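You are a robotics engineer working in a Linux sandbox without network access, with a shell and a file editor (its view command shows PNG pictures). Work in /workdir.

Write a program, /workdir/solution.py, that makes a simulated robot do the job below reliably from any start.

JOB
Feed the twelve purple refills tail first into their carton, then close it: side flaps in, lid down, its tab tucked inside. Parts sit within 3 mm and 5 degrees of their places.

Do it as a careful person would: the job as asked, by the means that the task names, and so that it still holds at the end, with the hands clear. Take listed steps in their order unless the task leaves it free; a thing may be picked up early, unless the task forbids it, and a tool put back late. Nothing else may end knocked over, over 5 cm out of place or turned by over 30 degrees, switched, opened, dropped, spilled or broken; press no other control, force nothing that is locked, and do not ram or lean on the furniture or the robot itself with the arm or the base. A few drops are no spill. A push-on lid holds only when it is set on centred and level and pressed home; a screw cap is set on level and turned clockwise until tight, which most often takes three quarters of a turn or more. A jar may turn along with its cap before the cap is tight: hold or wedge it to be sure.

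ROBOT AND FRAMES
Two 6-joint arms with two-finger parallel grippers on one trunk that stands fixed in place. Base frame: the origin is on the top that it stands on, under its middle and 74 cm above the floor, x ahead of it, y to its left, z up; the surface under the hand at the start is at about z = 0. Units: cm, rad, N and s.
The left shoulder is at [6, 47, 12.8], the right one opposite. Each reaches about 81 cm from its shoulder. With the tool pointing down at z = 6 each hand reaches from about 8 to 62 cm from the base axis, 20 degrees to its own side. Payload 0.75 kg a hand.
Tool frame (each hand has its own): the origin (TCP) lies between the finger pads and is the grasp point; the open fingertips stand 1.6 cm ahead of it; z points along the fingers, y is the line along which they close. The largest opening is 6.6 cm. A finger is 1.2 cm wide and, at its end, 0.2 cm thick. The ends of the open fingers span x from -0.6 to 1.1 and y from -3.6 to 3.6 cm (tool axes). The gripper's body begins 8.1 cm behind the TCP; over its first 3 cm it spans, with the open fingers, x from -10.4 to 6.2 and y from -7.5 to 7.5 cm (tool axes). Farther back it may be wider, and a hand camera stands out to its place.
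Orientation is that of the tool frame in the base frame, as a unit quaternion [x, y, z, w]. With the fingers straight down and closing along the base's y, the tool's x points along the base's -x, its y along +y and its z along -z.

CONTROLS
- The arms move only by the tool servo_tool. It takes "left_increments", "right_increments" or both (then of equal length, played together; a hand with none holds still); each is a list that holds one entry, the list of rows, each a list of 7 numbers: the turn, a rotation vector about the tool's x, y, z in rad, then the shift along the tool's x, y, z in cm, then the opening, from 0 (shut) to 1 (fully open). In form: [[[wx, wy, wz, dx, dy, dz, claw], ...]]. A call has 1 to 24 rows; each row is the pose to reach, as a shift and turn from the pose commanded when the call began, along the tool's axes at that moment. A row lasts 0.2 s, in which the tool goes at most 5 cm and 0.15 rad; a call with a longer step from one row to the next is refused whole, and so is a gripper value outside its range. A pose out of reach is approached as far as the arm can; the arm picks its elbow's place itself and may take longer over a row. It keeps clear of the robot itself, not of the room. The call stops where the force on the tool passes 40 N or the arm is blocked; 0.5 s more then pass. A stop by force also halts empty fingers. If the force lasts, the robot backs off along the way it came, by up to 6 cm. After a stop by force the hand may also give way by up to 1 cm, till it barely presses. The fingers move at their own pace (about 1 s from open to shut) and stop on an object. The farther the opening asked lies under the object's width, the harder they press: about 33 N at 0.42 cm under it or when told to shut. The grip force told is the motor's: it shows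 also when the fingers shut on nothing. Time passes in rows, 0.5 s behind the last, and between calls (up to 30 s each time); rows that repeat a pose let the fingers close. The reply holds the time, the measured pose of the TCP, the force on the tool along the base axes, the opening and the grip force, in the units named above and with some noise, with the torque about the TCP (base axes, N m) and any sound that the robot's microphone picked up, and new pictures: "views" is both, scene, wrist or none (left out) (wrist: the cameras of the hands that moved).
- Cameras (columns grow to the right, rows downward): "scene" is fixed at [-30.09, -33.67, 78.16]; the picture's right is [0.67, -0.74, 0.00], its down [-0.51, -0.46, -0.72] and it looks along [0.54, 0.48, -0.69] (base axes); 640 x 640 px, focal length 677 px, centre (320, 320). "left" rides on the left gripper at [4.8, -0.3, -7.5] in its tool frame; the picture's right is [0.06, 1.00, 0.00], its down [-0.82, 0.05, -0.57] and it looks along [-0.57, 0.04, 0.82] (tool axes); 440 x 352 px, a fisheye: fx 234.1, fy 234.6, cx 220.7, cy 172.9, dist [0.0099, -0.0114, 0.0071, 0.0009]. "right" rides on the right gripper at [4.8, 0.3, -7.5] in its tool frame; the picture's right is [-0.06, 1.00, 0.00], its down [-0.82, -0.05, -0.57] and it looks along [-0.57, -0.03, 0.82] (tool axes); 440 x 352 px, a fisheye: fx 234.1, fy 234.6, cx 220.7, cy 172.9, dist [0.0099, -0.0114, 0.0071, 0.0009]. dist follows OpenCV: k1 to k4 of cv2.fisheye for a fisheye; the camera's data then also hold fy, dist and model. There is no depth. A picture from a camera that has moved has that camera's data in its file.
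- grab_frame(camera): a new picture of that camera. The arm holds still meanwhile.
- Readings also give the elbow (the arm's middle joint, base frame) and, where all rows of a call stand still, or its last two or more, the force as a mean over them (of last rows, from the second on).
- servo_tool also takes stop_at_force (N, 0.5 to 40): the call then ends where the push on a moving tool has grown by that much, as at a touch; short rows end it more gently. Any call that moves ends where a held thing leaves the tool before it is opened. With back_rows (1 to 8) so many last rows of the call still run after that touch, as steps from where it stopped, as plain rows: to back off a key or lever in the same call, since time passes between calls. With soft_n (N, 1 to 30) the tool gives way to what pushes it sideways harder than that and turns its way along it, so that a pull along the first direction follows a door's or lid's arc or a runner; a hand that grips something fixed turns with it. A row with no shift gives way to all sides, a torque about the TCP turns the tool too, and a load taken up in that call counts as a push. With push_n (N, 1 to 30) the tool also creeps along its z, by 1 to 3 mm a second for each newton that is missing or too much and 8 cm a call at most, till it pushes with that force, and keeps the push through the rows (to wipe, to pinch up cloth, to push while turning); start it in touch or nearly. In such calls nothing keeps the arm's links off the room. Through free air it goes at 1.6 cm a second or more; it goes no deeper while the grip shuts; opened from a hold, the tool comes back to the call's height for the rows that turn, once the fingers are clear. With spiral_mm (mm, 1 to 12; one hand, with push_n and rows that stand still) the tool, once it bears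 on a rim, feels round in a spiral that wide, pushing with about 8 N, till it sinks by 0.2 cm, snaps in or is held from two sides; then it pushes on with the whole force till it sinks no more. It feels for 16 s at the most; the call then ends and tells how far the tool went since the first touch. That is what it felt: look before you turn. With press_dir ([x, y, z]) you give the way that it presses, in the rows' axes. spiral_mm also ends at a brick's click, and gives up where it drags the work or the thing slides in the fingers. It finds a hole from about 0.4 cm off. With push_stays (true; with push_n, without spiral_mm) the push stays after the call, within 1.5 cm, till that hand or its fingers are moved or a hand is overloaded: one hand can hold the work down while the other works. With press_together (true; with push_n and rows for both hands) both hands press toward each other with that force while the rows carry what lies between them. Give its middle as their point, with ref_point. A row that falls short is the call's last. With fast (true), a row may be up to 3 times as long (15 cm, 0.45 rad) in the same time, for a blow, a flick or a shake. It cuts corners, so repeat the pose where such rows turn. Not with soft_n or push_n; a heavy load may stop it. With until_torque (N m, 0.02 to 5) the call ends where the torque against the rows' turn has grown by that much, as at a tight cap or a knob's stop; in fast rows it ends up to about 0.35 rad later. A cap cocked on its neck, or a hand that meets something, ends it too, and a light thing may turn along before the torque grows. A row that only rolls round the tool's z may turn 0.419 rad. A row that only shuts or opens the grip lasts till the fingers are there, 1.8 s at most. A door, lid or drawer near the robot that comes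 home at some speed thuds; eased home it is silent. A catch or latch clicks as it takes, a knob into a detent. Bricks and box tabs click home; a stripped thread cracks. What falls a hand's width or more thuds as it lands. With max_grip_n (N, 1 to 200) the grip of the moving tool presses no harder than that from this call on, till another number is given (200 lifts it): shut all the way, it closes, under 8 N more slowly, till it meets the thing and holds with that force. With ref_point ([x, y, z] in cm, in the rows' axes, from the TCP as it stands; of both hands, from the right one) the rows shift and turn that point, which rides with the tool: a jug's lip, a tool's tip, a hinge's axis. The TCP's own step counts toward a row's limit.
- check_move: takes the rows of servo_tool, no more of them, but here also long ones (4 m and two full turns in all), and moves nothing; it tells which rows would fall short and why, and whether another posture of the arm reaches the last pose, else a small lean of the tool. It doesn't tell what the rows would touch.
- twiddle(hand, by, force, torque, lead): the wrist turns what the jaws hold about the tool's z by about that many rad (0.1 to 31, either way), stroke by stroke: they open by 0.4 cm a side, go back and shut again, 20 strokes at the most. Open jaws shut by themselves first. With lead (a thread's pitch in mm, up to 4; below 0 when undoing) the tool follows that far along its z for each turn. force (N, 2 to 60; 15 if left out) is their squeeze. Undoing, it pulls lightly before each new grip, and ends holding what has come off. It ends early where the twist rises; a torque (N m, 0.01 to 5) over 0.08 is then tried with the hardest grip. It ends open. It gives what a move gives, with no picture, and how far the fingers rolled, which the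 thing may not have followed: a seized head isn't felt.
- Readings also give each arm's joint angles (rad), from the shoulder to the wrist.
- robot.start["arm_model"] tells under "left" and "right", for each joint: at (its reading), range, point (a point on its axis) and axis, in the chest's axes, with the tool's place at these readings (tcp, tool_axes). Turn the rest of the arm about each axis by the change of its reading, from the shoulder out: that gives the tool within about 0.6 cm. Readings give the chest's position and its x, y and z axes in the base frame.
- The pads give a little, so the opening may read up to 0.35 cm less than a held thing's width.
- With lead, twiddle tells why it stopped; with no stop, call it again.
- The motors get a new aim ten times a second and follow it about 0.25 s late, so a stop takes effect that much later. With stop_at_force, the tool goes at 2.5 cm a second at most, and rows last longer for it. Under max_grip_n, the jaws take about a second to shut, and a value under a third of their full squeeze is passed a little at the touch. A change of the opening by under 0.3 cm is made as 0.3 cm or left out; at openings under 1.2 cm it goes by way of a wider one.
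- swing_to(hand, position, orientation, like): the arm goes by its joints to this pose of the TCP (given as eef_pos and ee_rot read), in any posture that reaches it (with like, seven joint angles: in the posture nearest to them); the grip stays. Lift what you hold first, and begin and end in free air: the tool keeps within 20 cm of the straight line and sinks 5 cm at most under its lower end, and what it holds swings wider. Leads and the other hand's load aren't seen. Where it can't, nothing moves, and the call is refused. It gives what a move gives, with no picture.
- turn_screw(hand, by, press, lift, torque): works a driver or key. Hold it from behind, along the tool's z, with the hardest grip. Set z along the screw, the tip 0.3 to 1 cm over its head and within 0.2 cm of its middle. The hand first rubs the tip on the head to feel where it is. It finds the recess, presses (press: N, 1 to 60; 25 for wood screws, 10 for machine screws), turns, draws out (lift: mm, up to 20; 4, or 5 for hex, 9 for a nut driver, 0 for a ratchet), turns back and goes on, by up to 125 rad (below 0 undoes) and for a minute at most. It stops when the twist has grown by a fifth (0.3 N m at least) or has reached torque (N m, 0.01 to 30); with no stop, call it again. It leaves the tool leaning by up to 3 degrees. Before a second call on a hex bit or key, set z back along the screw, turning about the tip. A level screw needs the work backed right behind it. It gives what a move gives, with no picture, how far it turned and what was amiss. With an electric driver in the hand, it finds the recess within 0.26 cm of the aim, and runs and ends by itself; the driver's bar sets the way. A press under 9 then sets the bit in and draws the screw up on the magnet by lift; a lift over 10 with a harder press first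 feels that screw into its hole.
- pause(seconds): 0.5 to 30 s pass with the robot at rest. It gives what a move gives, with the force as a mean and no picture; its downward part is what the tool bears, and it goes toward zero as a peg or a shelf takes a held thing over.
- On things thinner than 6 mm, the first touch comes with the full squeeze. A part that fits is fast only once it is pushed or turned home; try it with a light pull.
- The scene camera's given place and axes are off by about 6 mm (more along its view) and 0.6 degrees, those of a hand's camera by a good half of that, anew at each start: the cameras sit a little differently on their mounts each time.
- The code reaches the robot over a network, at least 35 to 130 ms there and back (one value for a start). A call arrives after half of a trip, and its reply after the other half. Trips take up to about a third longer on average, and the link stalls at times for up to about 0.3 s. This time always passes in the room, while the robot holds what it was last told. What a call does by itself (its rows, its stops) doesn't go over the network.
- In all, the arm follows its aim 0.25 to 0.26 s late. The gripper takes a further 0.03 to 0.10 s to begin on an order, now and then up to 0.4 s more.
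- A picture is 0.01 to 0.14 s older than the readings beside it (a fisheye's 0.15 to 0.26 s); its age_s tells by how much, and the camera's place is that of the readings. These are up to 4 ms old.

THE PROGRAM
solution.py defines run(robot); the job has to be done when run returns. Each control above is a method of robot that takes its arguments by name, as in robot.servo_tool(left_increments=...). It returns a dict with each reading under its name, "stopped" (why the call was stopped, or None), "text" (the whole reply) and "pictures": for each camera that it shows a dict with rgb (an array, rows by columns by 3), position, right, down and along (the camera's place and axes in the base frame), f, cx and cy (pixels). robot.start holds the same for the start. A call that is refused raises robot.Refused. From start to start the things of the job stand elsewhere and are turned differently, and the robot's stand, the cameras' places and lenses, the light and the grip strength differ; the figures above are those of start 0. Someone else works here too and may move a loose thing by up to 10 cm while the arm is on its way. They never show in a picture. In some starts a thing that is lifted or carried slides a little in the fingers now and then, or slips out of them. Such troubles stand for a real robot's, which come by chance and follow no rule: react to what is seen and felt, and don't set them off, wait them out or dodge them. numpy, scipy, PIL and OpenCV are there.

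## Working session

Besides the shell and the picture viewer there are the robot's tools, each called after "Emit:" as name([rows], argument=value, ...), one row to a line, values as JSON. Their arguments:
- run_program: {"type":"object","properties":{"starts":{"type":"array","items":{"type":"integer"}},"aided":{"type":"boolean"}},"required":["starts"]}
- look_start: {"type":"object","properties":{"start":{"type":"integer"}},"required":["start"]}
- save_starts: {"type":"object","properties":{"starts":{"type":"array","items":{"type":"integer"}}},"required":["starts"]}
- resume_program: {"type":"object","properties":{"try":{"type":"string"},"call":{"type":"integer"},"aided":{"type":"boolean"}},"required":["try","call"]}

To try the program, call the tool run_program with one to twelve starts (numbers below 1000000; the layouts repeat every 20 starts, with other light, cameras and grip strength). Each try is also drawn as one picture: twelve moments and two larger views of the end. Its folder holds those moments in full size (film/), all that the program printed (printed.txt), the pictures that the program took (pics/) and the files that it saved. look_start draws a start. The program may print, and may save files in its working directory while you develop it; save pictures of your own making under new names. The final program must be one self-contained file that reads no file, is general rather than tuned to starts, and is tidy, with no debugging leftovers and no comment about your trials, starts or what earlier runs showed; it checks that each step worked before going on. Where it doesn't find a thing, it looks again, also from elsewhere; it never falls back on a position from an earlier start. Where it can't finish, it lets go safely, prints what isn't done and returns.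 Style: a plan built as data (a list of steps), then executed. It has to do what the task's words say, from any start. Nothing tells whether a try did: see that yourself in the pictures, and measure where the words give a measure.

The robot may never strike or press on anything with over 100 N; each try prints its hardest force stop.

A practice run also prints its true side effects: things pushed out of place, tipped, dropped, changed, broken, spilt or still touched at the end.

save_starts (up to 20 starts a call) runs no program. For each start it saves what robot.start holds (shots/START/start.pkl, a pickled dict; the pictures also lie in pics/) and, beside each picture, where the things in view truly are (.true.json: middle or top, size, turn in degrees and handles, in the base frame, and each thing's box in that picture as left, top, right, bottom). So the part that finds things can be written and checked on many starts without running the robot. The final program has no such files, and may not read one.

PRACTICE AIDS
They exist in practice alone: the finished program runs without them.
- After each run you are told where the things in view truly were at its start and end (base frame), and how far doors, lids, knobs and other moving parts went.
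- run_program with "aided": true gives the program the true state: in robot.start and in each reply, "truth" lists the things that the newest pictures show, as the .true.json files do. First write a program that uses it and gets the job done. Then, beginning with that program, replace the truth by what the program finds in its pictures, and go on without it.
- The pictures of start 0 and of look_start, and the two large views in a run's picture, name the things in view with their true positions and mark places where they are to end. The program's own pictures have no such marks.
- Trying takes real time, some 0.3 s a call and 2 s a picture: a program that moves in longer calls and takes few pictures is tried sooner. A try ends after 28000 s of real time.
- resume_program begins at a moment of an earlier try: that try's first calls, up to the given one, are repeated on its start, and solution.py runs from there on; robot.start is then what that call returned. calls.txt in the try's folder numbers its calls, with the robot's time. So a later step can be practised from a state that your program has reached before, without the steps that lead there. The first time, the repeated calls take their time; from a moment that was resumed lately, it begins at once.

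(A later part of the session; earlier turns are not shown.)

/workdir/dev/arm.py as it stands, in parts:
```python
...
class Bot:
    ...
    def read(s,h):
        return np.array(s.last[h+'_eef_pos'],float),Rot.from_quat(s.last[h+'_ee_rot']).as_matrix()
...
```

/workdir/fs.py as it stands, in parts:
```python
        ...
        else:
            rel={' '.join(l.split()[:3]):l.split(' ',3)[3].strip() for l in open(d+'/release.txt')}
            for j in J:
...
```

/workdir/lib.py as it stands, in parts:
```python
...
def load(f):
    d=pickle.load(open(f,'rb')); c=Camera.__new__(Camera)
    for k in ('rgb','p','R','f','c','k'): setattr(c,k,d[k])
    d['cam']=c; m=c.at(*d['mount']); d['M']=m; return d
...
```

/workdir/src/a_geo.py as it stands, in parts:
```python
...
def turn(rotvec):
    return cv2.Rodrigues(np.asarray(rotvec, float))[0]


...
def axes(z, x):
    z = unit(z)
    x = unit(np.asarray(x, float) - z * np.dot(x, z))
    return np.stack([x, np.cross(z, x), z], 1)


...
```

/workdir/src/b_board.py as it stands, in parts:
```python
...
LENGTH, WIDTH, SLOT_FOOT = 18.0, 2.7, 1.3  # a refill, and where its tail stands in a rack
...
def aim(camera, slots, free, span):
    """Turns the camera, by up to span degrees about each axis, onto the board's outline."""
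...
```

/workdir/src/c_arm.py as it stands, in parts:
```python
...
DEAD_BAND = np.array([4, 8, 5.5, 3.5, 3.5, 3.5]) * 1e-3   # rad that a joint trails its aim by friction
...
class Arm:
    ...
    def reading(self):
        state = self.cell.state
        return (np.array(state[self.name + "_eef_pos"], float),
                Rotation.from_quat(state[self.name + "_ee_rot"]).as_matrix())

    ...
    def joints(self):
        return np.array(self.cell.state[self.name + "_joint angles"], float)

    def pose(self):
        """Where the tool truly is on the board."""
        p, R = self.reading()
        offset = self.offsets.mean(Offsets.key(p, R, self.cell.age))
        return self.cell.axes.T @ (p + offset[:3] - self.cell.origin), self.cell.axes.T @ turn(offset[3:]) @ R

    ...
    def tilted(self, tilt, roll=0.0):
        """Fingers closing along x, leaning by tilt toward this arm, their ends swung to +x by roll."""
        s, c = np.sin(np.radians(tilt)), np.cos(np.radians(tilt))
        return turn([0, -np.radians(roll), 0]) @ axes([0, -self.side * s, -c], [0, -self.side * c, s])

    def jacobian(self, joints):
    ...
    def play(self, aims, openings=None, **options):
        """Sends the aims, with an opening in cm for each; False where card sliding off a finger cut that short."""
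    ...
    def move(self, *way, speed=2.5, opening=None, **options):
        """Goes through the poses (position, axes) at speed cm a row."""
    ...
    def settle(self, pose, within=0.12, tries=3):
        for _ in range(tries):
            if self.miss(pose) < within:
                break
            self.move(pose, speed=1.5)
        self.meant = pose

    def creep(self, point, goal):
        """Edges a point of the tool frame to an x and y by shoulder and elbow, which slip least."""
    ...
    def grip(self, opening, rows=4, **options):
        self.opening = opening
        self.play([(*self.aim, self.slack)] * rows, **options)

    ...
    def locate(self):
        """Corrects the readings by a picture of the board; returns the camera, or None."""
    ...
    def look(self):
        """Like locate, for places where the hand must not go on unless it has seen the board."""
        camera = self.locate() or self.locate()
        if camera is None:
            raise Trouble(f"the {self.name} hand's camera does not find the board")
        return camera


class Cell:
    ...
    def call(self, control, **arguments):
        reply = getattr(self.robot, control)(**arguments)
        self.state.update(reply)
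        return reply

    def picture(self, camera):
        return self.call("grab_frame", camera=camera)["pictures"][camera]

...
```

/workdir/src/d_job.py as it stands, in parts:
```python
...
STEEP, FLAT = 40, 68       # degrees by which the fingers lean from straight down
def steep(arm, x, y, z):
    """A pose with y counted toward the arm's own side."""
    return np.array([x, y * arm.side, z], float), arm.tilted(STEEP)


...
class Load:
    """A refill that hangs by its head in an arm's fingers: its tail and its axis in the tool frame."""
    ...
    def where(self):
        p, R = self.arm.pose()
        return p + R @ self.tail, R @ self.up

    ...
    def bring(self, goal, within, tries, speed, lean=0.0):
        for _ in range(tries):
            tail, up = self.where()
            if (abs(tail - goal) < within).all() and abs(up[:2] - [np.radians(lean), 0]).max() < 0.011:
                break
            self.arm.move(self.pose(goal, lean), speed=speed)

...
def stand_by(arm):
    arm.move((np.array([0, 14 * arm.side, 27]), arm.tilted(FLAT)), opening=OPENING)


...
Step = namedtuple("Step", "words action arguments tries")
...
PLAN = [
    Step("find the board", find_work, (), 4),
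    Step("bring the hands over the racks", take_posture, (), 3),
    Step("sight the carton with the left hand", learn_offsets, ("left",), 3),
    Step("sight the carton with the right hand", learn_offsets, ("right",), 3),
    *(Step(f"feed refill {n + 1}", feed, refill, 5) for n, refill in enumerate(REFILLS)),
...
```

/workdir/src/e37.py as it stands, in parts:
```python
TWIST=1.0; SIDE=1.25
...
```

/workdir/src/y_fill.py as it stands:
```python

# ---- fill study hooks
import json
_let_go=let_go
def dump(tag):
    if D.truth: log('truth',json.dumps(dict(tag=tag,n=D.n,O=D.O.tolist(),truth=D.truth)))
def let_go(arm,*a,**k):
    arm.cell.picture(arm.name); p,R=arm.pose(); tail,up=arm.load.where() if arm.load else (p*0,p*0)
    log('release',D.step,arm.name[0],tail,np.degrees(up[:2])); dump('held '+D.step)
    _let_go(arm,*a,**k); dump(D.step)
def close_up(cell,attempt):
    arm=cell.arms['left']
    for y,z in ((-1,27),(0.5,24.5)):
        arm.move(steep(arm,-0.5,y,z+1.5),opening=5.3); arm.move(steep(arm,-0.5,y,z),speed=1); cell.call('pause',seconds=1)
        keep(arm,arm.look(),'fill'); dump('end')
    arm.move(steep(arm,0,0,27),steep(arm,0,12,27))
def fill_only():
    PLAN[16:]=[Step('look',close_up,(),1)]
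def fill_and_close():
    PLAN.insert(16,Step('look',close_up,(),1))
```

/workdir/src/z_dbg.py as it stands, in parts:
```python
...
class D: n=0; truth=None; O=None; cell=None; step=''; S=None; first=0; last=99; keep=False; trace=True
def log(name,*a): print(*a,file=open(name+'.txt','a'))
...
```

View /workdir/runs/055_start1021/film.png

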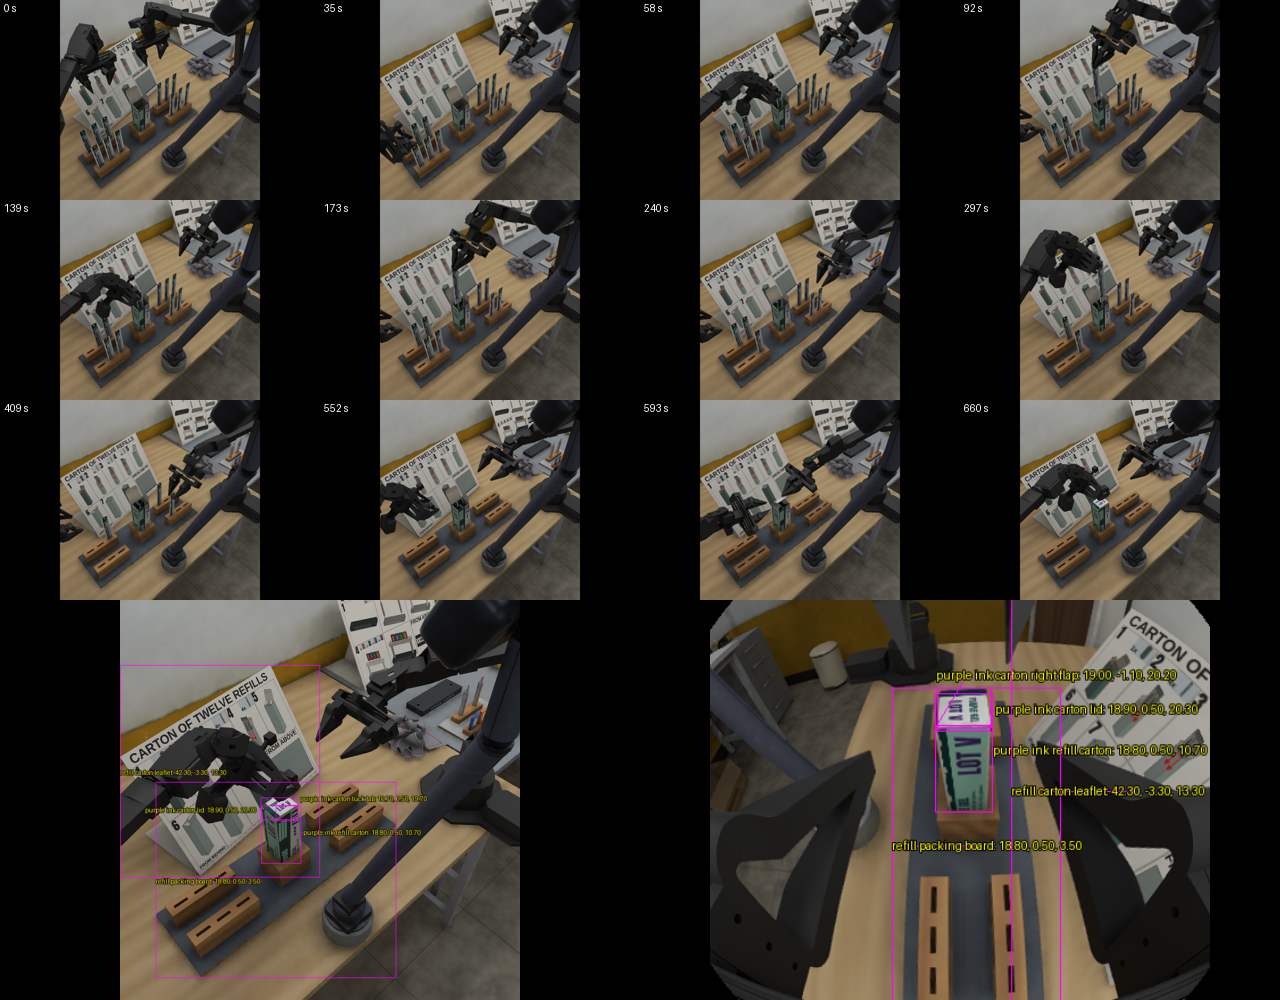

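View /workdir/start0/pics/000_scene.png

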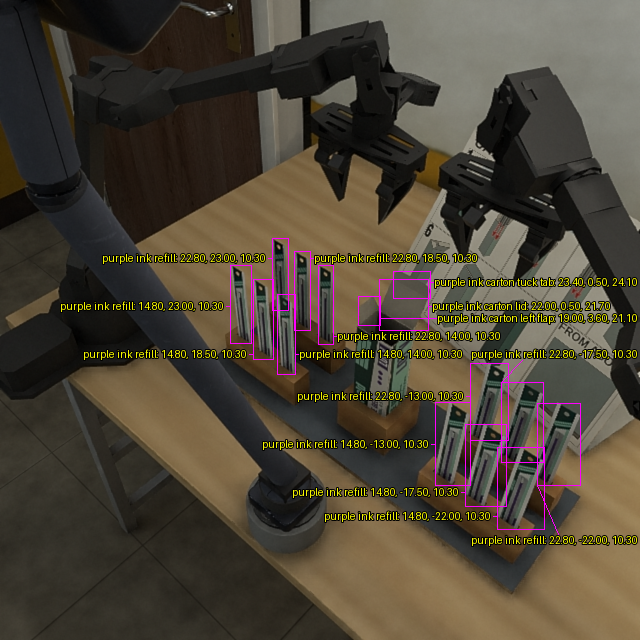

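View /workdir/v/a.png

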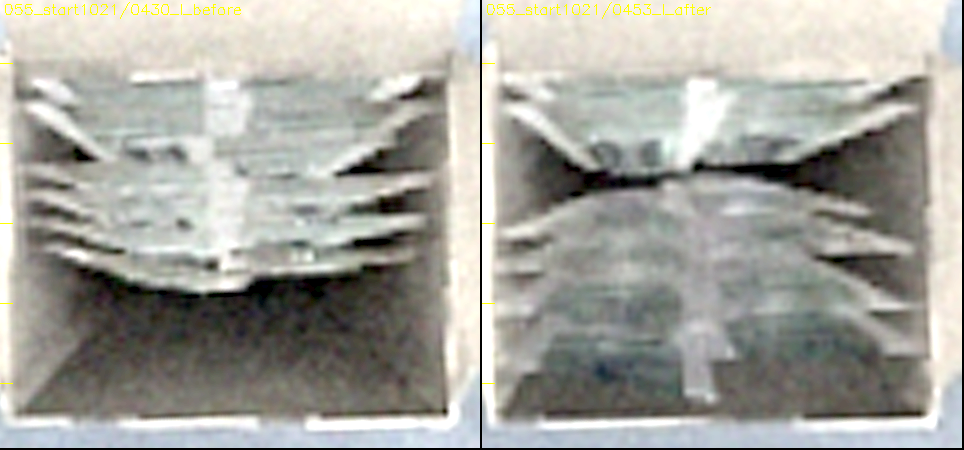

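```bash
cd /workdir; cat > src/e39.py <<'EOF'
def rock(cell,attempt,sign):
    L,R=cell.arms.values()
    stand_by(R); R.look()
    at=lambda x: (np.array([x,-2.6,16.8]),R.tilted(FLAT))
    R.move((np.array([0,-7,17.5]),R.tilted(FLAT))); R.locate(); R.move(at(0),speed=.7); R.locate(); R.settle(at(0),.1,4)
    L.move(steep(L,0,0,26.5),opening=5.3); L.look(); dump('start')
    for s in sign:
        R.meant=at(0)
        for d in np.arange(0.6,1.75,0.1):
            R.creep(np.zeros(3),[s*d,-2.6]); cell.call('pause',seconds=.7); cell.picture('left'); 
            T=[t for t in D.truth if t['name'].endswith('refill carton')]
            dump('%.2f %.0fN %s'%(R.pose()[0][0],cell.state['right_wrist_force'][0],T and T[0].get('tilt')))
        R.move(at(0),speed=.1); cell.picture('left'); dump('back')
PLAN[16:]=[Step("comb",comb,("left",1.35,0.5,0.7,0.4),1),Step('rock',rock,((1,-1),),1)]
EOF
./mk.sh a_geo.py b_board.py c_arm.py d_job.py z_dbg.py y_fill.py s_state.py e37.py e39.py; python3 -c "import solution"; sed -i "s#for l in open(d+'/release.txt')}#for l in (open(d+'/release.txt') if __import__('os').path.exists(d+'/release.txt') else [])}#" fs.py; head -c 1500 runs/055*/truth.txt
```

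```text
{"tag": "before", "n": 430, "O": [18.8, 0.5, 0.0], "truth": [{"name": "purple ink refill", "centre": [18.4, -0.6, 10.5], "size": [18.0, 2.7, 0.4], "yaw": 178.0, "tilt": 86, "foot_top_z": [1.5, 19.5]}, {"name": "purple ink refill", "centre": [17.8, -0.7, 10.5], "size": [18.0, 2.7, 0.4], "yaw": -179.0, "tilt": 86, "foot_top_z": [1.5, 19.5]}, {"name": "purple ink refill", "centre": [19.6, -0.2, 10.5], "size": [18.0, 2.7, 0.4], "yaw": 179.0, "tilt": 88, "foot_top_z": [1.5, 19.5]}, {"name": "purple ink refill", "centre": [19.0, -0.7, 10.5], "size": [18.0, 2.7, 0.4], "yaw": -179.0, "tilt": 88, "foot_top_z": [1.5, 19.5]}, {"name": "purple ink refill", "centre": [20.7, -0.5, 10.5], "size": [18.0, 2.7, 0.4], "yaw": 175.0, "tilt": 90, "foot_top_z": [1.5, 19.5]}, {"name": "purple ink refill", "centre": [20.2, -0.7, 10.5], "size": [18.0, 2.7, 0.4], "yaw": 178.0, "tilt": 89, "foot_top_z": [1.5, 19.5]}, {"name": "purple ink refill", "centre": [18.2, 1.8, 10.5], "size": [18.0, 2.7, 0.4], "yaw": 175.0, "tilt": 86, "foot_top_z": [1.5, 19.5]}, {"name": "purple ink refill", "centre": [17.6, 1.7, 10.5], "size": [18.0, 2.7, 0.4], "yaw": 171.0, "tilt": 85, "foot_top_z": [1.5, 19.5]}, {"name": "purple ink refill", "centre": [19.3, 1.8, 10.5], "size": [18.0, 2.7, 0.4], "yaw": -180.0, "tilt": 88, "foot_top_z": [1.5, 19.5]}, {"name": "purple ink refill", "centre": [18.7, 1.8, 10.5], "size": [18.0, 2.7, 0.4], "yaw": 179.0, "tilt": 87, "foot_top_z": [1.5, 19.5]}, {"name": "purple ink refill", "centre": 
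```

Emit:
resume_program(try="054_start1021", call=427, aided=true)

```text
start 1021: the program ran to its end; ended at 681 s after 174 calls; force stops 0; side effects: dozen is still touched; picture: runs/056_start1021/film.png
truly, at the start (base frame, cm): purple ink refill middle [14.8, 14.0, 10.3], turned 180.0 degrees; purple ink refill middle [22.8, 14.0, 10.3], turned 180.0 degrees; purple ink refill middle [14.8, 18.5, 10.3], turned 180.0 degrees; purple ink refill middle [22.8, 18.5, 10.3], turned 180.0 degrees; purple ink refill middle [14.8, 23.0, 10.3], turned 180.0 degrees; purple ink refill middle [22.8, 23.0, 10.3], turned 180.0 degrees; purple ink refill middle [14.8, -13.0, 10.3], turned 180.0 degrees; purple ink refill middle [22.8, -13.0, 10.3], turned 180.0 degrees; purple ink refill middle [14.8, -17.5, 10.3], turned 180.0 degrees; purple ink refill middle [22.8, -17.5, 10.3], turned 180.0 degrees; purple ink refill middle [14.8, -22.0, 10.3], turned 180.0 degrees; purple ink refill middle [22.8, -22.0, 10.3], turned 180.0 degrees; purple ink carton tuck tab middle [23.4, 0.5, 24.1], turned to 12.0 degrees (shut 100.0, open 0.0); purple ink carton lid middle [22.0, 0.5, 21.7], turned to 122.0 degrees (shut 0.0, open 150.0); purple ink carton left flap middle [19.0, 3.6, 21.1], turned to 112.0 degrees (shut 0.0, open 140.0); purple ink carton right flap middle [19.0, -2.7, 21.0], turned to 118.0 degrees (shut 0.0, open 140.0)
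truly, at the end (base frame, cm): purple ink refill middle [16.9, -0.5, 10.5], turned -3.0 degrees; purple ink refill middle [16.4, -0.6, 10.5], turned -4.0 degrees; purple ink refill middle [18.1, -0.2, 10.6], turned 4.0 degrees; purple ink refill middle [17.4, -0.6, 10.6], turned -3.0 degrees; purple ink refill middle [19.2, -0.4, 10.6], turned -6.0 degrees; purple ink refill middle [18.6, -0.6, 10.6], turned -4.0 degrees; purple ink refill middle [16.7, 1.9, 10.5], turned -4.0 degrees; purple ink refill middle [16.2, 1.9, 10.5], turned -5.0 degrees; purple ink refill middle [17.7, 1.9, 10.6], turned -2.0 degrees; purple ink refill middle [17.2, 1.9, 10.5], turned -3.0 degrees; purple ink refill middle [18.9, 1.9, 10.6], turned -1.0 degrees; purple ink refill middle [18.4, 1.9, 10.6], turned -1.0 degrees; purple ink carton tuck tab middle [22.6, 0.6, 24.2], turned to 11.9 degrees (shut 100.0, open 0.0); purple ink carton right flap middle [18.0, -2.5, 21.1], turned to 118.2 degrees (shut 0.0, open 140.0); purple ink carton lid middle [21.1, 0.6, 21.8], turned to 124.5 degrees (shut 0.0, open 150.0); purple ink carton left flap middle [18.0, 3.8, 21.1], turned to 119.8 degrees (shut 0.0, open 140.0)
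truly, parts that move: purple ink carton tuck tab turns from 100 (shut) to 0 (open) degrees: 12 at the start, 11.9 to 12 on the way, 11.9 at the end; purple ink carton lid turns from 0 (shut) to 150 (open) degrees: 122 at the start, 122 to 128.4 on the way, 124.5 at the end; purple ink carton left flap turns from 0 (shut) to 140 (open) degrees: 112 at the start, 112 to 119.8 on the way, 119.8 at the end; purple ink carton right flap turns from 0 (shut) to 140 (open) degrees: 118 at the start, 118 to 118.2 on the way, 118.2 at the end
Done: twelve refills are in the carton, and it is closed.
lef 119.8 lid 124.5 rig 118.2 tuc 11.9 [1.1 0.1]
```

```bash
cd /workdir; python3 fs.py steps runs/056* | sed 's/|[^ ]*+[0-9]*\b/&/g' | tail -29
```

```text
  up  t-0.1,0.1 L 1.9,1.0|-4 1.4,1.2|89-2 0.2,0.7|92+179 -0.4,1.2|91-180 -1.0,1.1|+178 -1.6,1.2|+173 R 1.7,1.3|89-1 1.2,1.3|88-1 -0.1,1.3|92-180 -0.7,1.3|91+179 -1.2,1.3|+175 -2.0,1.3|+158
  after  t-0.1,0.1 L 1.9,1.0|-4 1.4,1.2|89-2 0.2,0.7|92+179 -0.4,1.2|91-180 -1.0,1.1|+178 -1.6,1.2|+173 R 1.7,1.3|89-1 1.2,1.3|88-1 -0.1,1.3|92-180 -0.7,1.3|91+179 -1.2,1.3|+175 -2.0,1.3|+158
  start  t-0.1,0.1 L 1.9,1.0|-4 1.4,1.2|89-2 0.2,0.7|92+179 -0.4,1.2|91-180 -1.0,1.1|+178 -1.6,1.2|+173 R 1.7,1.3|89-1 1.2,1.3|88-1 -0.1,1.3|92-180 -0.7,1.3|91+179 -1.2,1.3|+175 -2.0,1.3|+158
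  0.54 3N []  t-0.1,0.1 L 1.9,1.0|-4 1.4,1.2|89-2 0.2,0.7|92+179 -0.4,1.2|91-180 -1.0,1.1|+178 -1.6,1.2|+173 R 1.7,1.3|89-1 1.2,1.3|88-1 -0.1,1.3|92-180 -0.7,1.3|91+179 -1.2,1.3|+175 -2.0,1.3|+158
  0.66 -2N []  t-0.1,0.1 L 1.9,1.0|-4 1.4,1.2|89-2 0.2,0.7|92+179 -0.4,1.2|91-180 -1.0,1.1|+178 -1.6,1.2|+173 R 1.7,1.3|89-1 1.2,1.3|88-1 -0.1,1.3|92-180 -0.7,1.3|91+179 -1.2,1.3|+175 -2.0,1.3|+158
  0.85 -2N []  t-0.1,0.1 L 1.9,1.0|-4 1.4,1.2|89-2 0.2,0.7|92+179 -0.4,1.2|91-180 -1.0,1.1|+178 -1.6,1.2|+173 R 1.7,1.3|89-1 1.2,1.3|88-1 -0.1,1.3|92-180 -0.7,1.3|91+179 -1.2,1.3|+175 -2.0,1.3|+158
  0.88 -2N []  t-0.1,0.1 L 1.9,1.0|-4 1.4,1.2|89-2 0.2,0.7|92+179 -0.4,1.2|91-180 -1.0,1.1|+178 -1.6,1.2|+173 R 1.7,1.3|89-1 1.2,1.3|88-1 -0.1,1.3|92-180 -0.7,1.3|91+179 -1.2,1.3|+175 -2.0,1.3|+158
  0.98 -2N []  t-0.0,0.1 L 2.0,1.0|89-2 1.4,1.2|88-2 0.3,0.7|91+179 -0.3,1.2|91-180 -0.9,1.1|+1 -1.5,1.2|+1 R 1.8,1.3|89-1 1.3,1.3|88-1 -0.1,1.3|91-180 -0.6,1.3|+175 -1.1,1.3|+1 -1.9,1.3|+1
  1.08 -3N []  t0.1,0.1 L 2.0,1.0|89-1 1.5,1.2|88-1 0.4,0.7|91+178 -0.2,1.2|91-179 -0.9,1.1|89+0 -1.5,1.2|89+0 R 1.9,1.3|88-1 1.3,1.3|88-1 0.0,1.3|91-180 -0.5,1.3|+2 -1.1,1.3|89+0 -1.8,1.3|89+0
  1.17 1N []  t0.3,0.1 L 2.1,1.0|88-1 1.6,1.2|87-1 1.0,0.7|87-1 0.4,1.2|86+0 -0.2,1.1|85-1 -0.7,1.2|84+2 R 1.9,1.3|88-1 1.4,1.3|87-1 0.6,1.3|86+0 0.1,1.3|85-1 -0.4,1.3|85-3 -1.0,1.2|84-7
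  1.26 -2N []  t0.4,0.1 L 2.1,1.0|88-1 1.6,1.2|87-1 1.1,0.7|86-1 0.5,1.2|86+0 -0.2,1.1|85-1 -0.7,1.2|84+2 R 2.0,1.3|88+0 1.4,1.3|87+0 0.7,1.3|86+0 0.2,1.3|85-1 -0.3,1.3|84-3 -0.9,1.2|83-7
  1.38 -4N []  t0.5,0.1 L 2.2,1.0|88+0 1.6,1.2|87+0 1.1,0.7|86-1 0.5,1.2|85+0 -0.1,1.1|84-1 -0.6,1.2|84+2 R 2.0,1.3|87+0 1.5,1.3|86+0 0.7,1.3|86+0 0.2,1.3|85+0 -0.3,1.3|84-3 -0.9,1.2|83-6
  1.43 -1N []  t0.5,0.1 L 2.2,1.0|88+2 1.7,1.2|87+1 1.1,0.7|86+0 0.5,1.2|85+1 -0.1,1.1|84+0 -0.6,1.2|84+2 R 2.0,1.3|87+1 1.5,1.3|86+1 0.8,1.3|86+1 0.2,1.3|85+0 -0.3,1.3|84-2 -0.9,1.2|83-6
  1.55 -2N []  t0.6,0.1 L 2.2,1.0|87+1 1.7,1.2|86+0 1.2,0.7|85-1 0.6,1.2|85+1 -0.1,1.1|84+0 -0.6,1.2|83+2 R 2.1,1.3|87+1 1.5,1.3|86+1 0.8,1.3|85+1 0.3,1.3|84+0 -0.2,1.3|83-2 -0.8,1.2|82-5
  1.68 -4N []  t0.8,0.0 L 2.4,1.0|87-4 1.9,1.2|86-3 1.3,0.7|85-4 0.7,1.2|85-2 0.1,1.1|84-2 -0.4,1.2|83+0 R 2.2,1.3|87-3 1.7,1.3|86-2 0.9,1.3|85-2 0.4,1.3|84-2 -0.1,1.3|83-4 -0.7,1.2|83-7
  back  t-0.0,0.1 L 2.1,1.0|-3 1.5,1.2|89-1 1.0,0.7|88-3 0.4,1.2|87+0 -0.2,1.1|86-1 -0.8,1.2|86+3 R 1.9,1.3|89-1 1.3,1.3|88+0 0.6,1.3|88-1 0.1,1.3|87-1 -0.4,1.3|86-4 -1.0,1.2|85-9
  -0.59 -3N []  t-0.0,0.1 L 2.1,1.0|-3 1.5,1.2|89-1 1.0,0.7|88-3 0.4,1.2|87+0 -0.2,1.1|86-1 -0.8,1.2|86+3 R 1.9,1.3|89-1 1.3,1.3|88+0 0.6,1.3|88-1 0.1,1.3|87-1 -0.4,1.3|86-4 -1.0,1.2|85-9
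  -0.71 0N []  t-0.0,0.1 L 2.1,1.0|-3 1.5,1.2|89-1 1.0,0.7|88-3 0.4,1.2|87+0 -0.2,1.1|86-1 -0.8,1.2|86+3 R 1.9,1.3|89-1 1.3,1.3|88+0 0.6,1.3|88-1 0.1,1.3|87-1 -0.4,1.3|86-4 -1.0,1.2|85-9
  -0.73 -1N []  t0.1,0.1 L 2.1,1.0|-3 1.6,1.2|89-1 1.0,0.7|88+1 0.4,1.2|87+1 -0.2,1.1|86-1 -0.7,1.2|86+3 R 1.9,1.3|89-1 1.4,1.3|88-1 0.7,1.3|88-2 0.1,1.3|87-2 -0.4,1.3|86-5 -1.0,1.2|85-9
  -0.90 0N []  t-0.1,0.1 L 2.0,1.0|-175 1.5,1.2|89-4 0.9,0.7|89+1 0.3,1.2|88+2 -0.3,1.1|87-1 -0.8,1.2|86+3 R 1.8,1.3|-14 1.3,1.3|89-2 0.5,1.3|88-3 0.0,1.3|87-2 -0.5,1.3|87-6 -1.1,1.2|86-10
  -1.04 -2N []  t-0.4,0.1 L 1.0,1.0|97+178 0.5,1.2|96+179 -0.1,0.7|96-178 -0.7,1.2|95-180 -1.3,1.1|94-180 -1.8,1.2|93-179 R 0.8,1.3|97-180 0.3,1.3|96-180 -0.4,1.3|95-180 -0.9,1.3|94+179 -1.5,1.3|93-180 -2.0,1.3|92-180
  -1.03 -1N []  t-0.4,0.1 L 1.0,1.0|97+177 0.5,1.2|96+179 -0.1,0.7|96-178 -0.7,1.2|95-180 -1.3,1.1|94-180 -1.8,1.2|93-179 R 0.8,1.3|97-180 0.3,1.3|96-180 -0.4,1.3|95-180 -0.9,1.3|94+179 -1.5,1.3|93-180 -2.0,1.3|92+179
  -1.18 2N []  t-0.5,0.1 L 1.0,1.0|98+178 0.4,1.2|97+179 -0.1,0.7|96-177 -0.8,1.2|95-179 -1.3,1.1|94-179 -1.9,1.2|93-179 R 0.7,1.3|97-180 0.2,1.3|96-179 -0.5,1.3|96-179 -1.0,1.3|95-180 -1.5,1.3|94-179 -2.0,1.3|93-179
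  -1.27 3N []  t-0.6,0.1 L 0.9,1.0|98+178 0.4,1.2|97+179 -0.2,0.7|96-177 -0.8,1.2|96-180 -1.4,1.1|94-180 -1.9,1.2|94-180 R 0.7,1.3|98-180 0.2,1.3|97-180 -0.5,1.3|96-180 -1.0,1.3|95+179 -1.6,1.3|94-180 -2.1,1.3|93-180
  -1.37 4N []  t-0.7,0.1 L 0.9,1.0|98+177 0.3,1.1|98+178 -0.2,0.7|97-177 -0.9,1.2|96+179 -1.4,1.1|95+179 -1.9,1.2|94+179 R 0.6,1.4|98+179 0.1,1.4|97+179 -0.6,1.4|96+179 -1.1,1.4|95+178 -1.6,1.4|94+178 -2.1,1.4|93+178
  -1.45 7N []  t-0.8,0.2 L 0.7,0.9|98+176 0.2,1.1|98+177 -0.4,0.7|97-178 -1.0,1.1|96+177 -1.5,1.0|95+178 -2.1,1.1|94+176 R 0.5,1.4|98+178 0.0,1.4|97+178 -0.7,1.4|96+177 -1.2,1.4|95+176 -1.7,1.4|94+176 -2.3,1.4|93+175
  -1.66 6N []  t-1.0,0.1 L 0.5,0.9|98+177 0.0,1.1|98+178 -0.6,0.7|97-175 -1.2,1.2|96-180 -1.7,1.0|95-179 -2.3,1.2|94-180 R 0.3,1.4|98-180 -0.2,1.4|97-180 -0.9,1.4|96-180 -1.4,1.4|95+179 -2.0,1.4|94-180 -2.5,1.4|93-180
  -1.67 6N []  t-1.0,0.1 L 0.5,0.9|98+177 0.0,1.1|98+179 -0.6,0.7|97-174 -1.2,1.2|96-180 -1.8,1.1|95-178 -2.3,1.2|94-180 R 0.3,1.4|98-180 -0.3,1.4|97-180 -0.9,1.4|96-180 -1.4,1.4|95-180 -2.0,1.4|94-180 -2.5,1.4|93-180
  back  t-1.0,0.1 L 0.4,0.9|97+174 -0.2,1.1|97+176 -0.7,0.7|96-176 -1.4,1.1|95+177 -1.9,1.0|94+177 -2.4,1.1|93+176 R 0.1,1.4|97+179 -0.4,1.4|96+179 -1.1,1.4|95+178 -1.6,1.4|94+177 -2.1,1.4|93+176 -2.6,1.4|92+175
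```

```bash
cd /workdir; cat runs/055*/close.txt | cut -c1-150; cat src/closure_ok.txt | head -30; grep -l "flap" src/e*.py | tr '\n' ' '
```

```text
439 l glide T[ 1.37 -1.42 -0.63] lef 112.1 lid 123.5 rig 118.1 tuc 11.9 [2.  0.1]
441 l glide T[ 1.01 -1.42 -0.87] lef 112.1 lid 124.1 rig 118.1 tuc 11.9 [2.  0.1]
443 l glide T[ 0.54 -1.39 -0.85] lef 114.2 lid 124 rig 118.1 tuc 11.9 [2.  0.1]
445 l glide T[ 0.48 -1.4  -0.84] lef 116.1 lid 124 rig 118.1 tuc 11.9 [2.  0.1]
448 l glide T[ 0.63 -1.35  0.06] lef 116.1 lid 123.9 rig 118.1 tuc 11.9 [2.  0.1]
483 l glide F[-0.48  0.74] B[3.3  2.04] w4.03 0N lef 17.6 lid 123.5 rig 24.3 tuc 11.9 [2.  0.1]
485 l glide F[-0.88  0.33] B[2.01 1.53] w3.16 0N lef 20.4 lid 100.3 rig 24.6 tuc 12.7 [2.  0.1]
487 l glide F[-0.66  0.74] B[1.27 1.53] w2.11 0N lef 4.6 lid 74.1 rig 24.7 tuc 12.7 [2.  0.1]
496 r glide T[ 0.46 -1.34  2.59] lef 19.9 lid 63.6 rig 24 tuc 12.7 [1.7 0.1]
500 r glide T[-0.55 -1.32  1.42] lef 13.9 lid 50.5 rig 13.9 tuc 12.7 [1.6 0.1]
502 r glide T[-1.1  -1.26  0.22] lef 5.3 lid 23.1 rig 5.3 tuc 12.7 [1.7 0.1]
504 r glide T[-1.19 -1.38  2.75] lef 1.4 lid -0 rig 1.4 tuc 12.7 [2.1 0. ]
509 TOP 44.3 False False lid 47.5 rig 12.6 tuc 12.7 [2.1 0. ]
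511 TOP 45.0 False False lid 47.5 rig 12.6 tuc 12.7 [2.1 0. ]
523 r glide T[ 0.43 -1.21  2.49] lef 12.6 lid 47.5 rig 12.6 tuc 12.7 [2.1 0. ]
525 r glide T[-0.49 -1.28  1.49] lef 10.9 lid 43.6 rig 10.9 tuc 12.7 [2.1 0. ]
528 r settled T[-0.88 -1.21  1.48] lef 5 lid 21.7 rig 5 tuc 12.7 [2.1 0. ] est 18.1
535 l settled F[-3.57  0.77] B[ 2.79 -0.97] w6.60 0N lef 4.3 lid 17.9 rig 4.3 tuc 12.7 [2.1 0. ] est 16.3
536 l glide F[-3.22  0.49] B[ 2.52 -1.08] w5.95 7N lef 4.3 lid 17.9 rig 4.3 tuc 12.7 [2.1 0. ]
538 l glide F[-3.1   0.33] B[ 2.62 -1.07] w5.89 5N lef 4.1 lid 16.7 rig 4.1 tuc 13.3 [2.2 0.1]
544 l glide F[-1.68  0.23] B[ 2.6  -0.63] w4.37 9N lef 3.9 lid 15.9 rig 3.9 tuc 19 [2.3 0. ]
546 r glide T[-0.38 -1.24  1.16] lef 4.9 lid 21 rig 4.9 tuc 100 [2.3 0.1]
548 l loosen F[-2.26  0.41] B[ 2.39 -0.52] w4.74 0N lef 3.8 lid 15.4 rig 3.8 tuc 100 [2.3 0.3]
549 r glide T[-0.93 -0.99  0.68] lef 3.8 lid 15.4 rig 3.8 tuc 100 [2.3 0.3]
551 l glide F[-2.48  1.72] B[2.71 0.52] w5.33 0N lef 2.5 lid 7.5 rig 2.5 tuc 95.1 [1.8 0.4]
554 r glide T[-1.62 -0.84  0.17] lef 1.3 lid -0 rig 1.3 tuc 85.7 [1.9 0. ]
556 r glide T[-1.72 -1.16  2.26] lef 1.3 lid -0 rig 1.3 tuc 85.3 [2.  0.1]
561 TOP 0.0 False False lef 1.4 lid 0 rig 1.4 tuc 85.2 [2.1 0. ]
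def run(robot):
    D.loud=False
    cell=restore(robot,S); L,Rr=cell.arms.values(); T=68; r=0
    def see(tag,loc):
        k=D.keep; D.keep=False
        if loc: L.locate()
        D.keep=True; keep(Rr,Rr.camera(),'obs')
        d={t['name'][18:]:t for t in D.truth if 'now' in t}
        print(D.n,tag,tips(L),'w%.2f'%L.width(),' '.join('%s %g'%(k[:3],v['now']) for k,v in sorted(d.items()) if k[1] in 'iu' and k[0]!='r'),(np.array(d['lid']['pivot'])-D.O).round(1) if 'lid' in d else '')
    q=(-1.3,0,4.5,3,22,T)
    for *n,mode in ((-1.2,0,4.6,6,'s'),(-1.3,0,3.5,6,'l'),(-1.95,0,2.5,6,'l'),(-2.35,0,1.4,6,'l'),(-2.5,0,.3,6,'l'),(-2.3,0,-.6,6,''),(-1.7,0,-.6,6,'b'),
        (-1.7,0,.3,6,'b'),(-1.6,0,1.2,6,'b'),(-1.6,0,1.2,4.2,'b'),(-1.6,0,1.2,2.4,'b'),(-1.6,0,.7,2.4,'b'),(-1.6,0,.2,2.4,'b'),(-2.6,0,.3,2.4,'b'),(-2.6,0,-.2,2.4,'b'),(-2.6,0,4,2.4,'b')):
        n=(*n,r,T); glide(L,q,n,6,mode=='b'); q=n
        if mode=='s': L.locate(); L.settle(*at(L,*n),.15,3); state_of(cell)
        see(str(n[:4]),mode in ('l','s'))
src/e17.py src/e18.py src/e24.py src/e25.py src/e38.py src/e7.py src/e8.py 
```

```bash
cd /workdir; cat src/e35.py; python3 fs.py steps runs/052* | cut -c1-220; python3 - <<'EOF'
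import json
j=[json.loads(l) for l in open('/workdir/runs/055_start1021/truth.txt')]
for t in j[-1]['truth']+j[0]['truth']:
    if t['name']!='purple ink refill': print(t)
EOF
```

```text
LEAN=0.1; TWIST=2.0; SIDE=1.2; STAG=0.11
def _pose(self, tail, lean=0.0):
    R = turn([0,0,-np.radians(TWIST)]) @ turn([0, np.radians(lean), 0]) @ axes([0, 0, 1], [0, 1, 0]) @ axes(self.up, self.arm.tilted(STEEP)[1]).T
    return np.asarray(tail, float) - R @ self.tail, R
Load.pose=_pose
def creep(self, load, goal, lean, within):
    used=[0,2,5]
    for i in range(16):
        tail,up = load.where()
        gap = np.r_[goal - tail[:2], 15*(np.radians(lean)-up[0])]
        log('creep',D.step,i,gap)
        if (abs(gap) < within).all():
            break
        J = self.jacobian(self.joints())[:, used]
        motion = self.cell.axes.T @ (J[:3] + np.cross(J[3:].T, self.reading()[1] @ load.tail).T)
        change = np.linalg.solve(np.vstack([motion[:2], 15*(self.cell.axes.T @ J[3:])[1]]), gap)
        change = np.where(abs(change) > [0.0007,0.001,0.002], np.clip(change, -np.array([.003,.003,.008]), [.003,.003,.008]), 0)
        if not change.any(): break
        slack = self.slack.copy()
        slack[used] = np.where(change, DEAD_BAND[used] * np.sign(change), slack[used])
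        step = J @ (change + 0.3 * (slack - self.slack)[used])
        self.play([(self.aim[0] + step[:3], turn(step[3:]) @ self.aim[1], slack)] * 2)
def lower(load, x, y, height):
    arm = load.arm
    mouth, low, out = load.where()[0][0], max(x - 0.45, -1.95), np.sign(y)
    middle = mouth + (low - mouth) * (0.5 if low < mouth else 0.3)
    arm.move(load.pose([mouth, 0.9 * out, 17]), load.pose([middle, 1.0 * out, 14]),
             load.pose([low, 1.05 * out, 8]), load.pose([low, 1.05 * out, height + 0.9], LEAN), speed=0.8)
    arm.locate()
    load.bring([low, 1.1 * out, height], [0.25, 0.2, 0.3], 3, 0.4, LEAN)
    arm.locate()
    creep(arm,load, [max(x - 0.25, -1.95), SIDE*out], LEAN, [.15,.1,.05])
    creep(arm,load, [x, SIDE*out], LEAN, [.05,.08,.05])
_lg=let_go
def let_go(arm,tight):
    _lg(arm,False)
    if any(t['name']=='purple ink refill' and t['tilt']>92 and abs(t['centre'][1]-D.O[1])<4 for t in D.truth): raise KeyboardInterrupt
_run2=run
def run(robot):
    try: _run2(robot)
    except KeyboardInterrupt: print('toppled forward at',D.step)
X=lambda n:1.73-0.69*(n//2)+STAG*(1-2*(n%2))
PLAN[4:16]=[Step(f"feed refill {n + 1}", feed, (("left","right")[n%2], max(-1.95,min(-0.2,X(n)-0.6)), X(n), 5.6 if n<4 else 5.1), 1) for n in range(12)]
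def put_back(arm): pass
fill_only()
052_start1021
  1  t-0.1,-0.1 L -0.2,1.2|103-180 R 
052_start1384
  1  t-0.1,-0.1 L 1.8,1.3|91-176 R 
  2  t-0.0,0.0 L 2.0,1.2|+4 R 1.5,1.3|+177
  3  t-0.0,-0.1 L 2.1,1.3|-180 1.2,1.1|-4 R 1.8,1.2|-173
  4  t-0.0,0.0 L 2.1,1.3|+178 1.3,1.0|-6 R 1.8,1.3|+179 0.4,1.3|94+179
052_start3013
  1  t-0.1,-0.1 L -0.3,1.3|103+179 R 
{'name': 'purple ink carton right flap', 'centre': [19.0, -1.1, 20.2], 'handles': [[18.8, -0.4, 20.3]], 'moves': 'turns', 'axis': [1.0, 0.01, 0.0], 'pivot': [18.8, -2.2, 20.1], 'now': 1.4, 'shut_open': [0.0, 140.0]}
{'name': 'purple ink carton lid', 'centre': [18.9, 0.5, 20.3], 'handles': [[17.0, 0.5, 20.4]], 'moves': 'turns', 'axis': [-0.01, 1.0, 0.0], 'pivot': [20.9, 0.5, 20.1], 'now': 0.0, 'shut_open': [0.0, 150.0]}
{'name': 'purple ink carton tuck tab', 'centre': [16.7, 0.5, 19.7], 'handles': [[16.6, 0.5, 19.1]], 'moves': 'turns', 'axis': [0.01, -1.0, 0.0], 'pivot': [16.8, 0.5, 20.3], 'now': 85.2, 'shut_open': [100.0, 0.0]}
{'name': 'purple ink carton left flap', 'centre': [19.0, 2.2, 20.2], 'handles': [[18.8, 1.4, 20.3]], 'moves': 'turns', 'axis': [-1.0, -0.01, 0.0], 'pivot': [18.8, 3.2, 20.1], 'now': 1.4, 'shut_open': [0.0, 140.0]}
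{'name': 'purple ink refill carton', 'centre': [18.8, 0.5, 10.7], 'size': [5.4, 4.7, 18.8], 'yaw': -89.0, 'tilt': 0, 'foot_top_z': [1.3, 20.1]}
{'name': 'refill packing board', 'centre': [18.8, 0.5, 3.5], 'size': [54.0, 17.0, 6.9], 'yaw': -90.0, 'tilt': 0, 'foot_top_z': [0.0, 6.9]}
{'name': 'refill carton leaflet', 'centre': [42.3, -3.3, 13.3], 'size': [42.0, 19.3, 26.5], 'yaw': -80.0, 'tilt': 0, 'foot_top_z': [0.0, 26.5]}
{'name': 'purple ink carton tuck tab', 'centre': [23.5, 0.6, 24.1], 'handles': [[23.7, 0.6, 24.5]], 'moves': 'turns', 'axis': [0.0, -1.0, 0.0], 'pivot': [23.2, 0.6, 23.4], 'now': 11.9, 'shut_open': [100.0, 0.0]}
{'name': 'purple ink carton lid', 'centre': [22.0, 0.6, 21.6], 'handles': [[23.2, 0.6, 23.2]], 'moves': 'turns', 'axis': [0.0, 1.0, 0.0], 'pivot': [20.8, 0.6, 20.1], 'now': 123.5, 'shut_open': [0.0, 150.0]}
{'name': 'purple ink carton right flap', 'centre': [18.9, -2.6, 21.0], 'handles': [[18.7, -3.0, 21.7]], 'moves': 'turns', 'axis': [1.0, 0.0, 0.0], 'pivot': [18.7, -2.1, 20.1], 'now': 118.1, 'shut_open': [0.0, 140.0]}
{'name': 'purple ink carton left flap', 'centre': [18.9, 3.6, 21.1], 'handles': [[18.8, 4.0, 21.7]], 'moves': 'turns', 'axis': [-1.0, 0.0, 0.0], 'pivot': [18.8, 3.2, 20.1], 'now': 112.1, 'shut_open': [0.0, 140.0]}
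```

```bash
cd /workdir; cat > src/e40.py <<'EOF'
exec(open('/workdir/src/e35.py').read()) if False else None
GRASP=19.2; TWIST=0.0; SIDE=1.22; STAG=0.09
DEPTH=20.55-GRASP
def _pose(self, tail, lean=0.0):
    R = turn([0,0,-np.radians(TWIST)]) @ turn([0, np.radians(lean), 0]) @ axes([0, 0, 1], [0, 1, 0]) @ axes(self.up, self.arm.tilted(STEEP)[1]).T
    return np.asarray(tail, float) - R @ self.tail, R
Load.pose=_pose
def creep(self, load, goal, lean, within):
    used=[0,2,5]
    for i in range(16):
        tail,up = load.where()
        gap = np.r_[goal - tail[:2], 15*(np.radians(lean)-up[0])]
        log('creep',D.step,i,gap)
        if (abs(gap) < within).all():
            break
        J = self.jacobian(self.joints())[:, used]
        motion = self.cell.axes.T @ (J[:3] + np.cross(J[3:].T, self.reading()[1] @ load.tail).T)
        change = np.linalg.solve(np.vstack([motion[:2], 15*(self.cell.axes.T @ J[3:])[1]]), gap)
        change = np.where(abs(change) > [0.0007,0.001,0.002], np.clip(change, -np.array([.003,.003,.008]), [.003,.003,.008]), 0)
        if not change.any(): break
        slack = self.slack.copy()
        slack[used] = np.where(change, DEAD_BAND[used] * np.sign(change), slack[used])
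        step = J @ (change + 0.3 * (slack - self.slack)[used])
        self.play([(self.aim[0] + step[:3], turn(step[3:]) @ self.aim[1], slack)] * 2)
def lower(load, x, y, corner):
    arm = load.arm; height=corner-LENGTH+DEPTH; lean=1.6 if x>1.1 else 0.1
    mouth, low, out = load.where()[0][0], max(x - 0.45, -1.8), np.sign(y)
    middle = mouth + (low - mouth) * (0.5 if low < mouth else 0.3)
    arm.move(load.pose([mouth, 0.9 * out, 17]), load.pose([middle, 1.0 * out, 14]),
             load.pose([low, 1.05 * out, 8]), load.pose([low, 1.05 * out, height + 0.9], lean), speed=0.8)
    arm.locate()
    load.bring([low, 1.1 * out, height], [0.25, 0.2, 0.15], 3, 0.4, lean)
    arm.locate()
    creep(arm,load, [max(x - 0.25, -1.8), SIDE*out], lean, [.15,.1,.08])
    creep(arm,load, [x, SIDE*out], lean, [.05,.08,.08])
def _lg(arm, tight):
    arm.load = None
    arm.grip(0.8)
    p, R = arm.pose()
    arm.move((p + [0, 0, 2.5], R), speed=1)
    arm.move(steep(arm, 0, 0, 26), opening=5.3)
    arm.locate()
    arm.move(steep(arm, 0, 12, 27))
_let_go=_lg
_lg2=let_go
def let_go(arm,tight):
    _lg2(arm,False)
    if any(t['name']=='purple ink refill' and t['tilt']>93 and abs(t['centre'][1]-D.O[1])<4 for t in D.truth): raise KeyboardInterrupt
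_run2=run
def run(robot):
    try: _run2(robot)
    except KeyboardInterrupt: print('toppled forward at',D.step)
X=lambda n:[1.3,.85,.3,-.33,-.97,-1.6][n//2]+STAG*(1-2*(n%2))
PLAN[4:16]=[Step(f"feed refill {n + 1}", feed, (("left","right")[n%2], max(-1.8,min(-0.2,X(n)-0.7)), X(n), [21,20.2,19.8,19.8,19.8,20.3][n//2]), 1) for n in range(12)]
def put_back(arm): pass
fill_only()
EOF
./mk.sh a_geo.py b_board.py c_arm.py d_job.py z_dbg.py y_fill.py e40.py; python3 -c "import solution"
```

```text
(no output)
```

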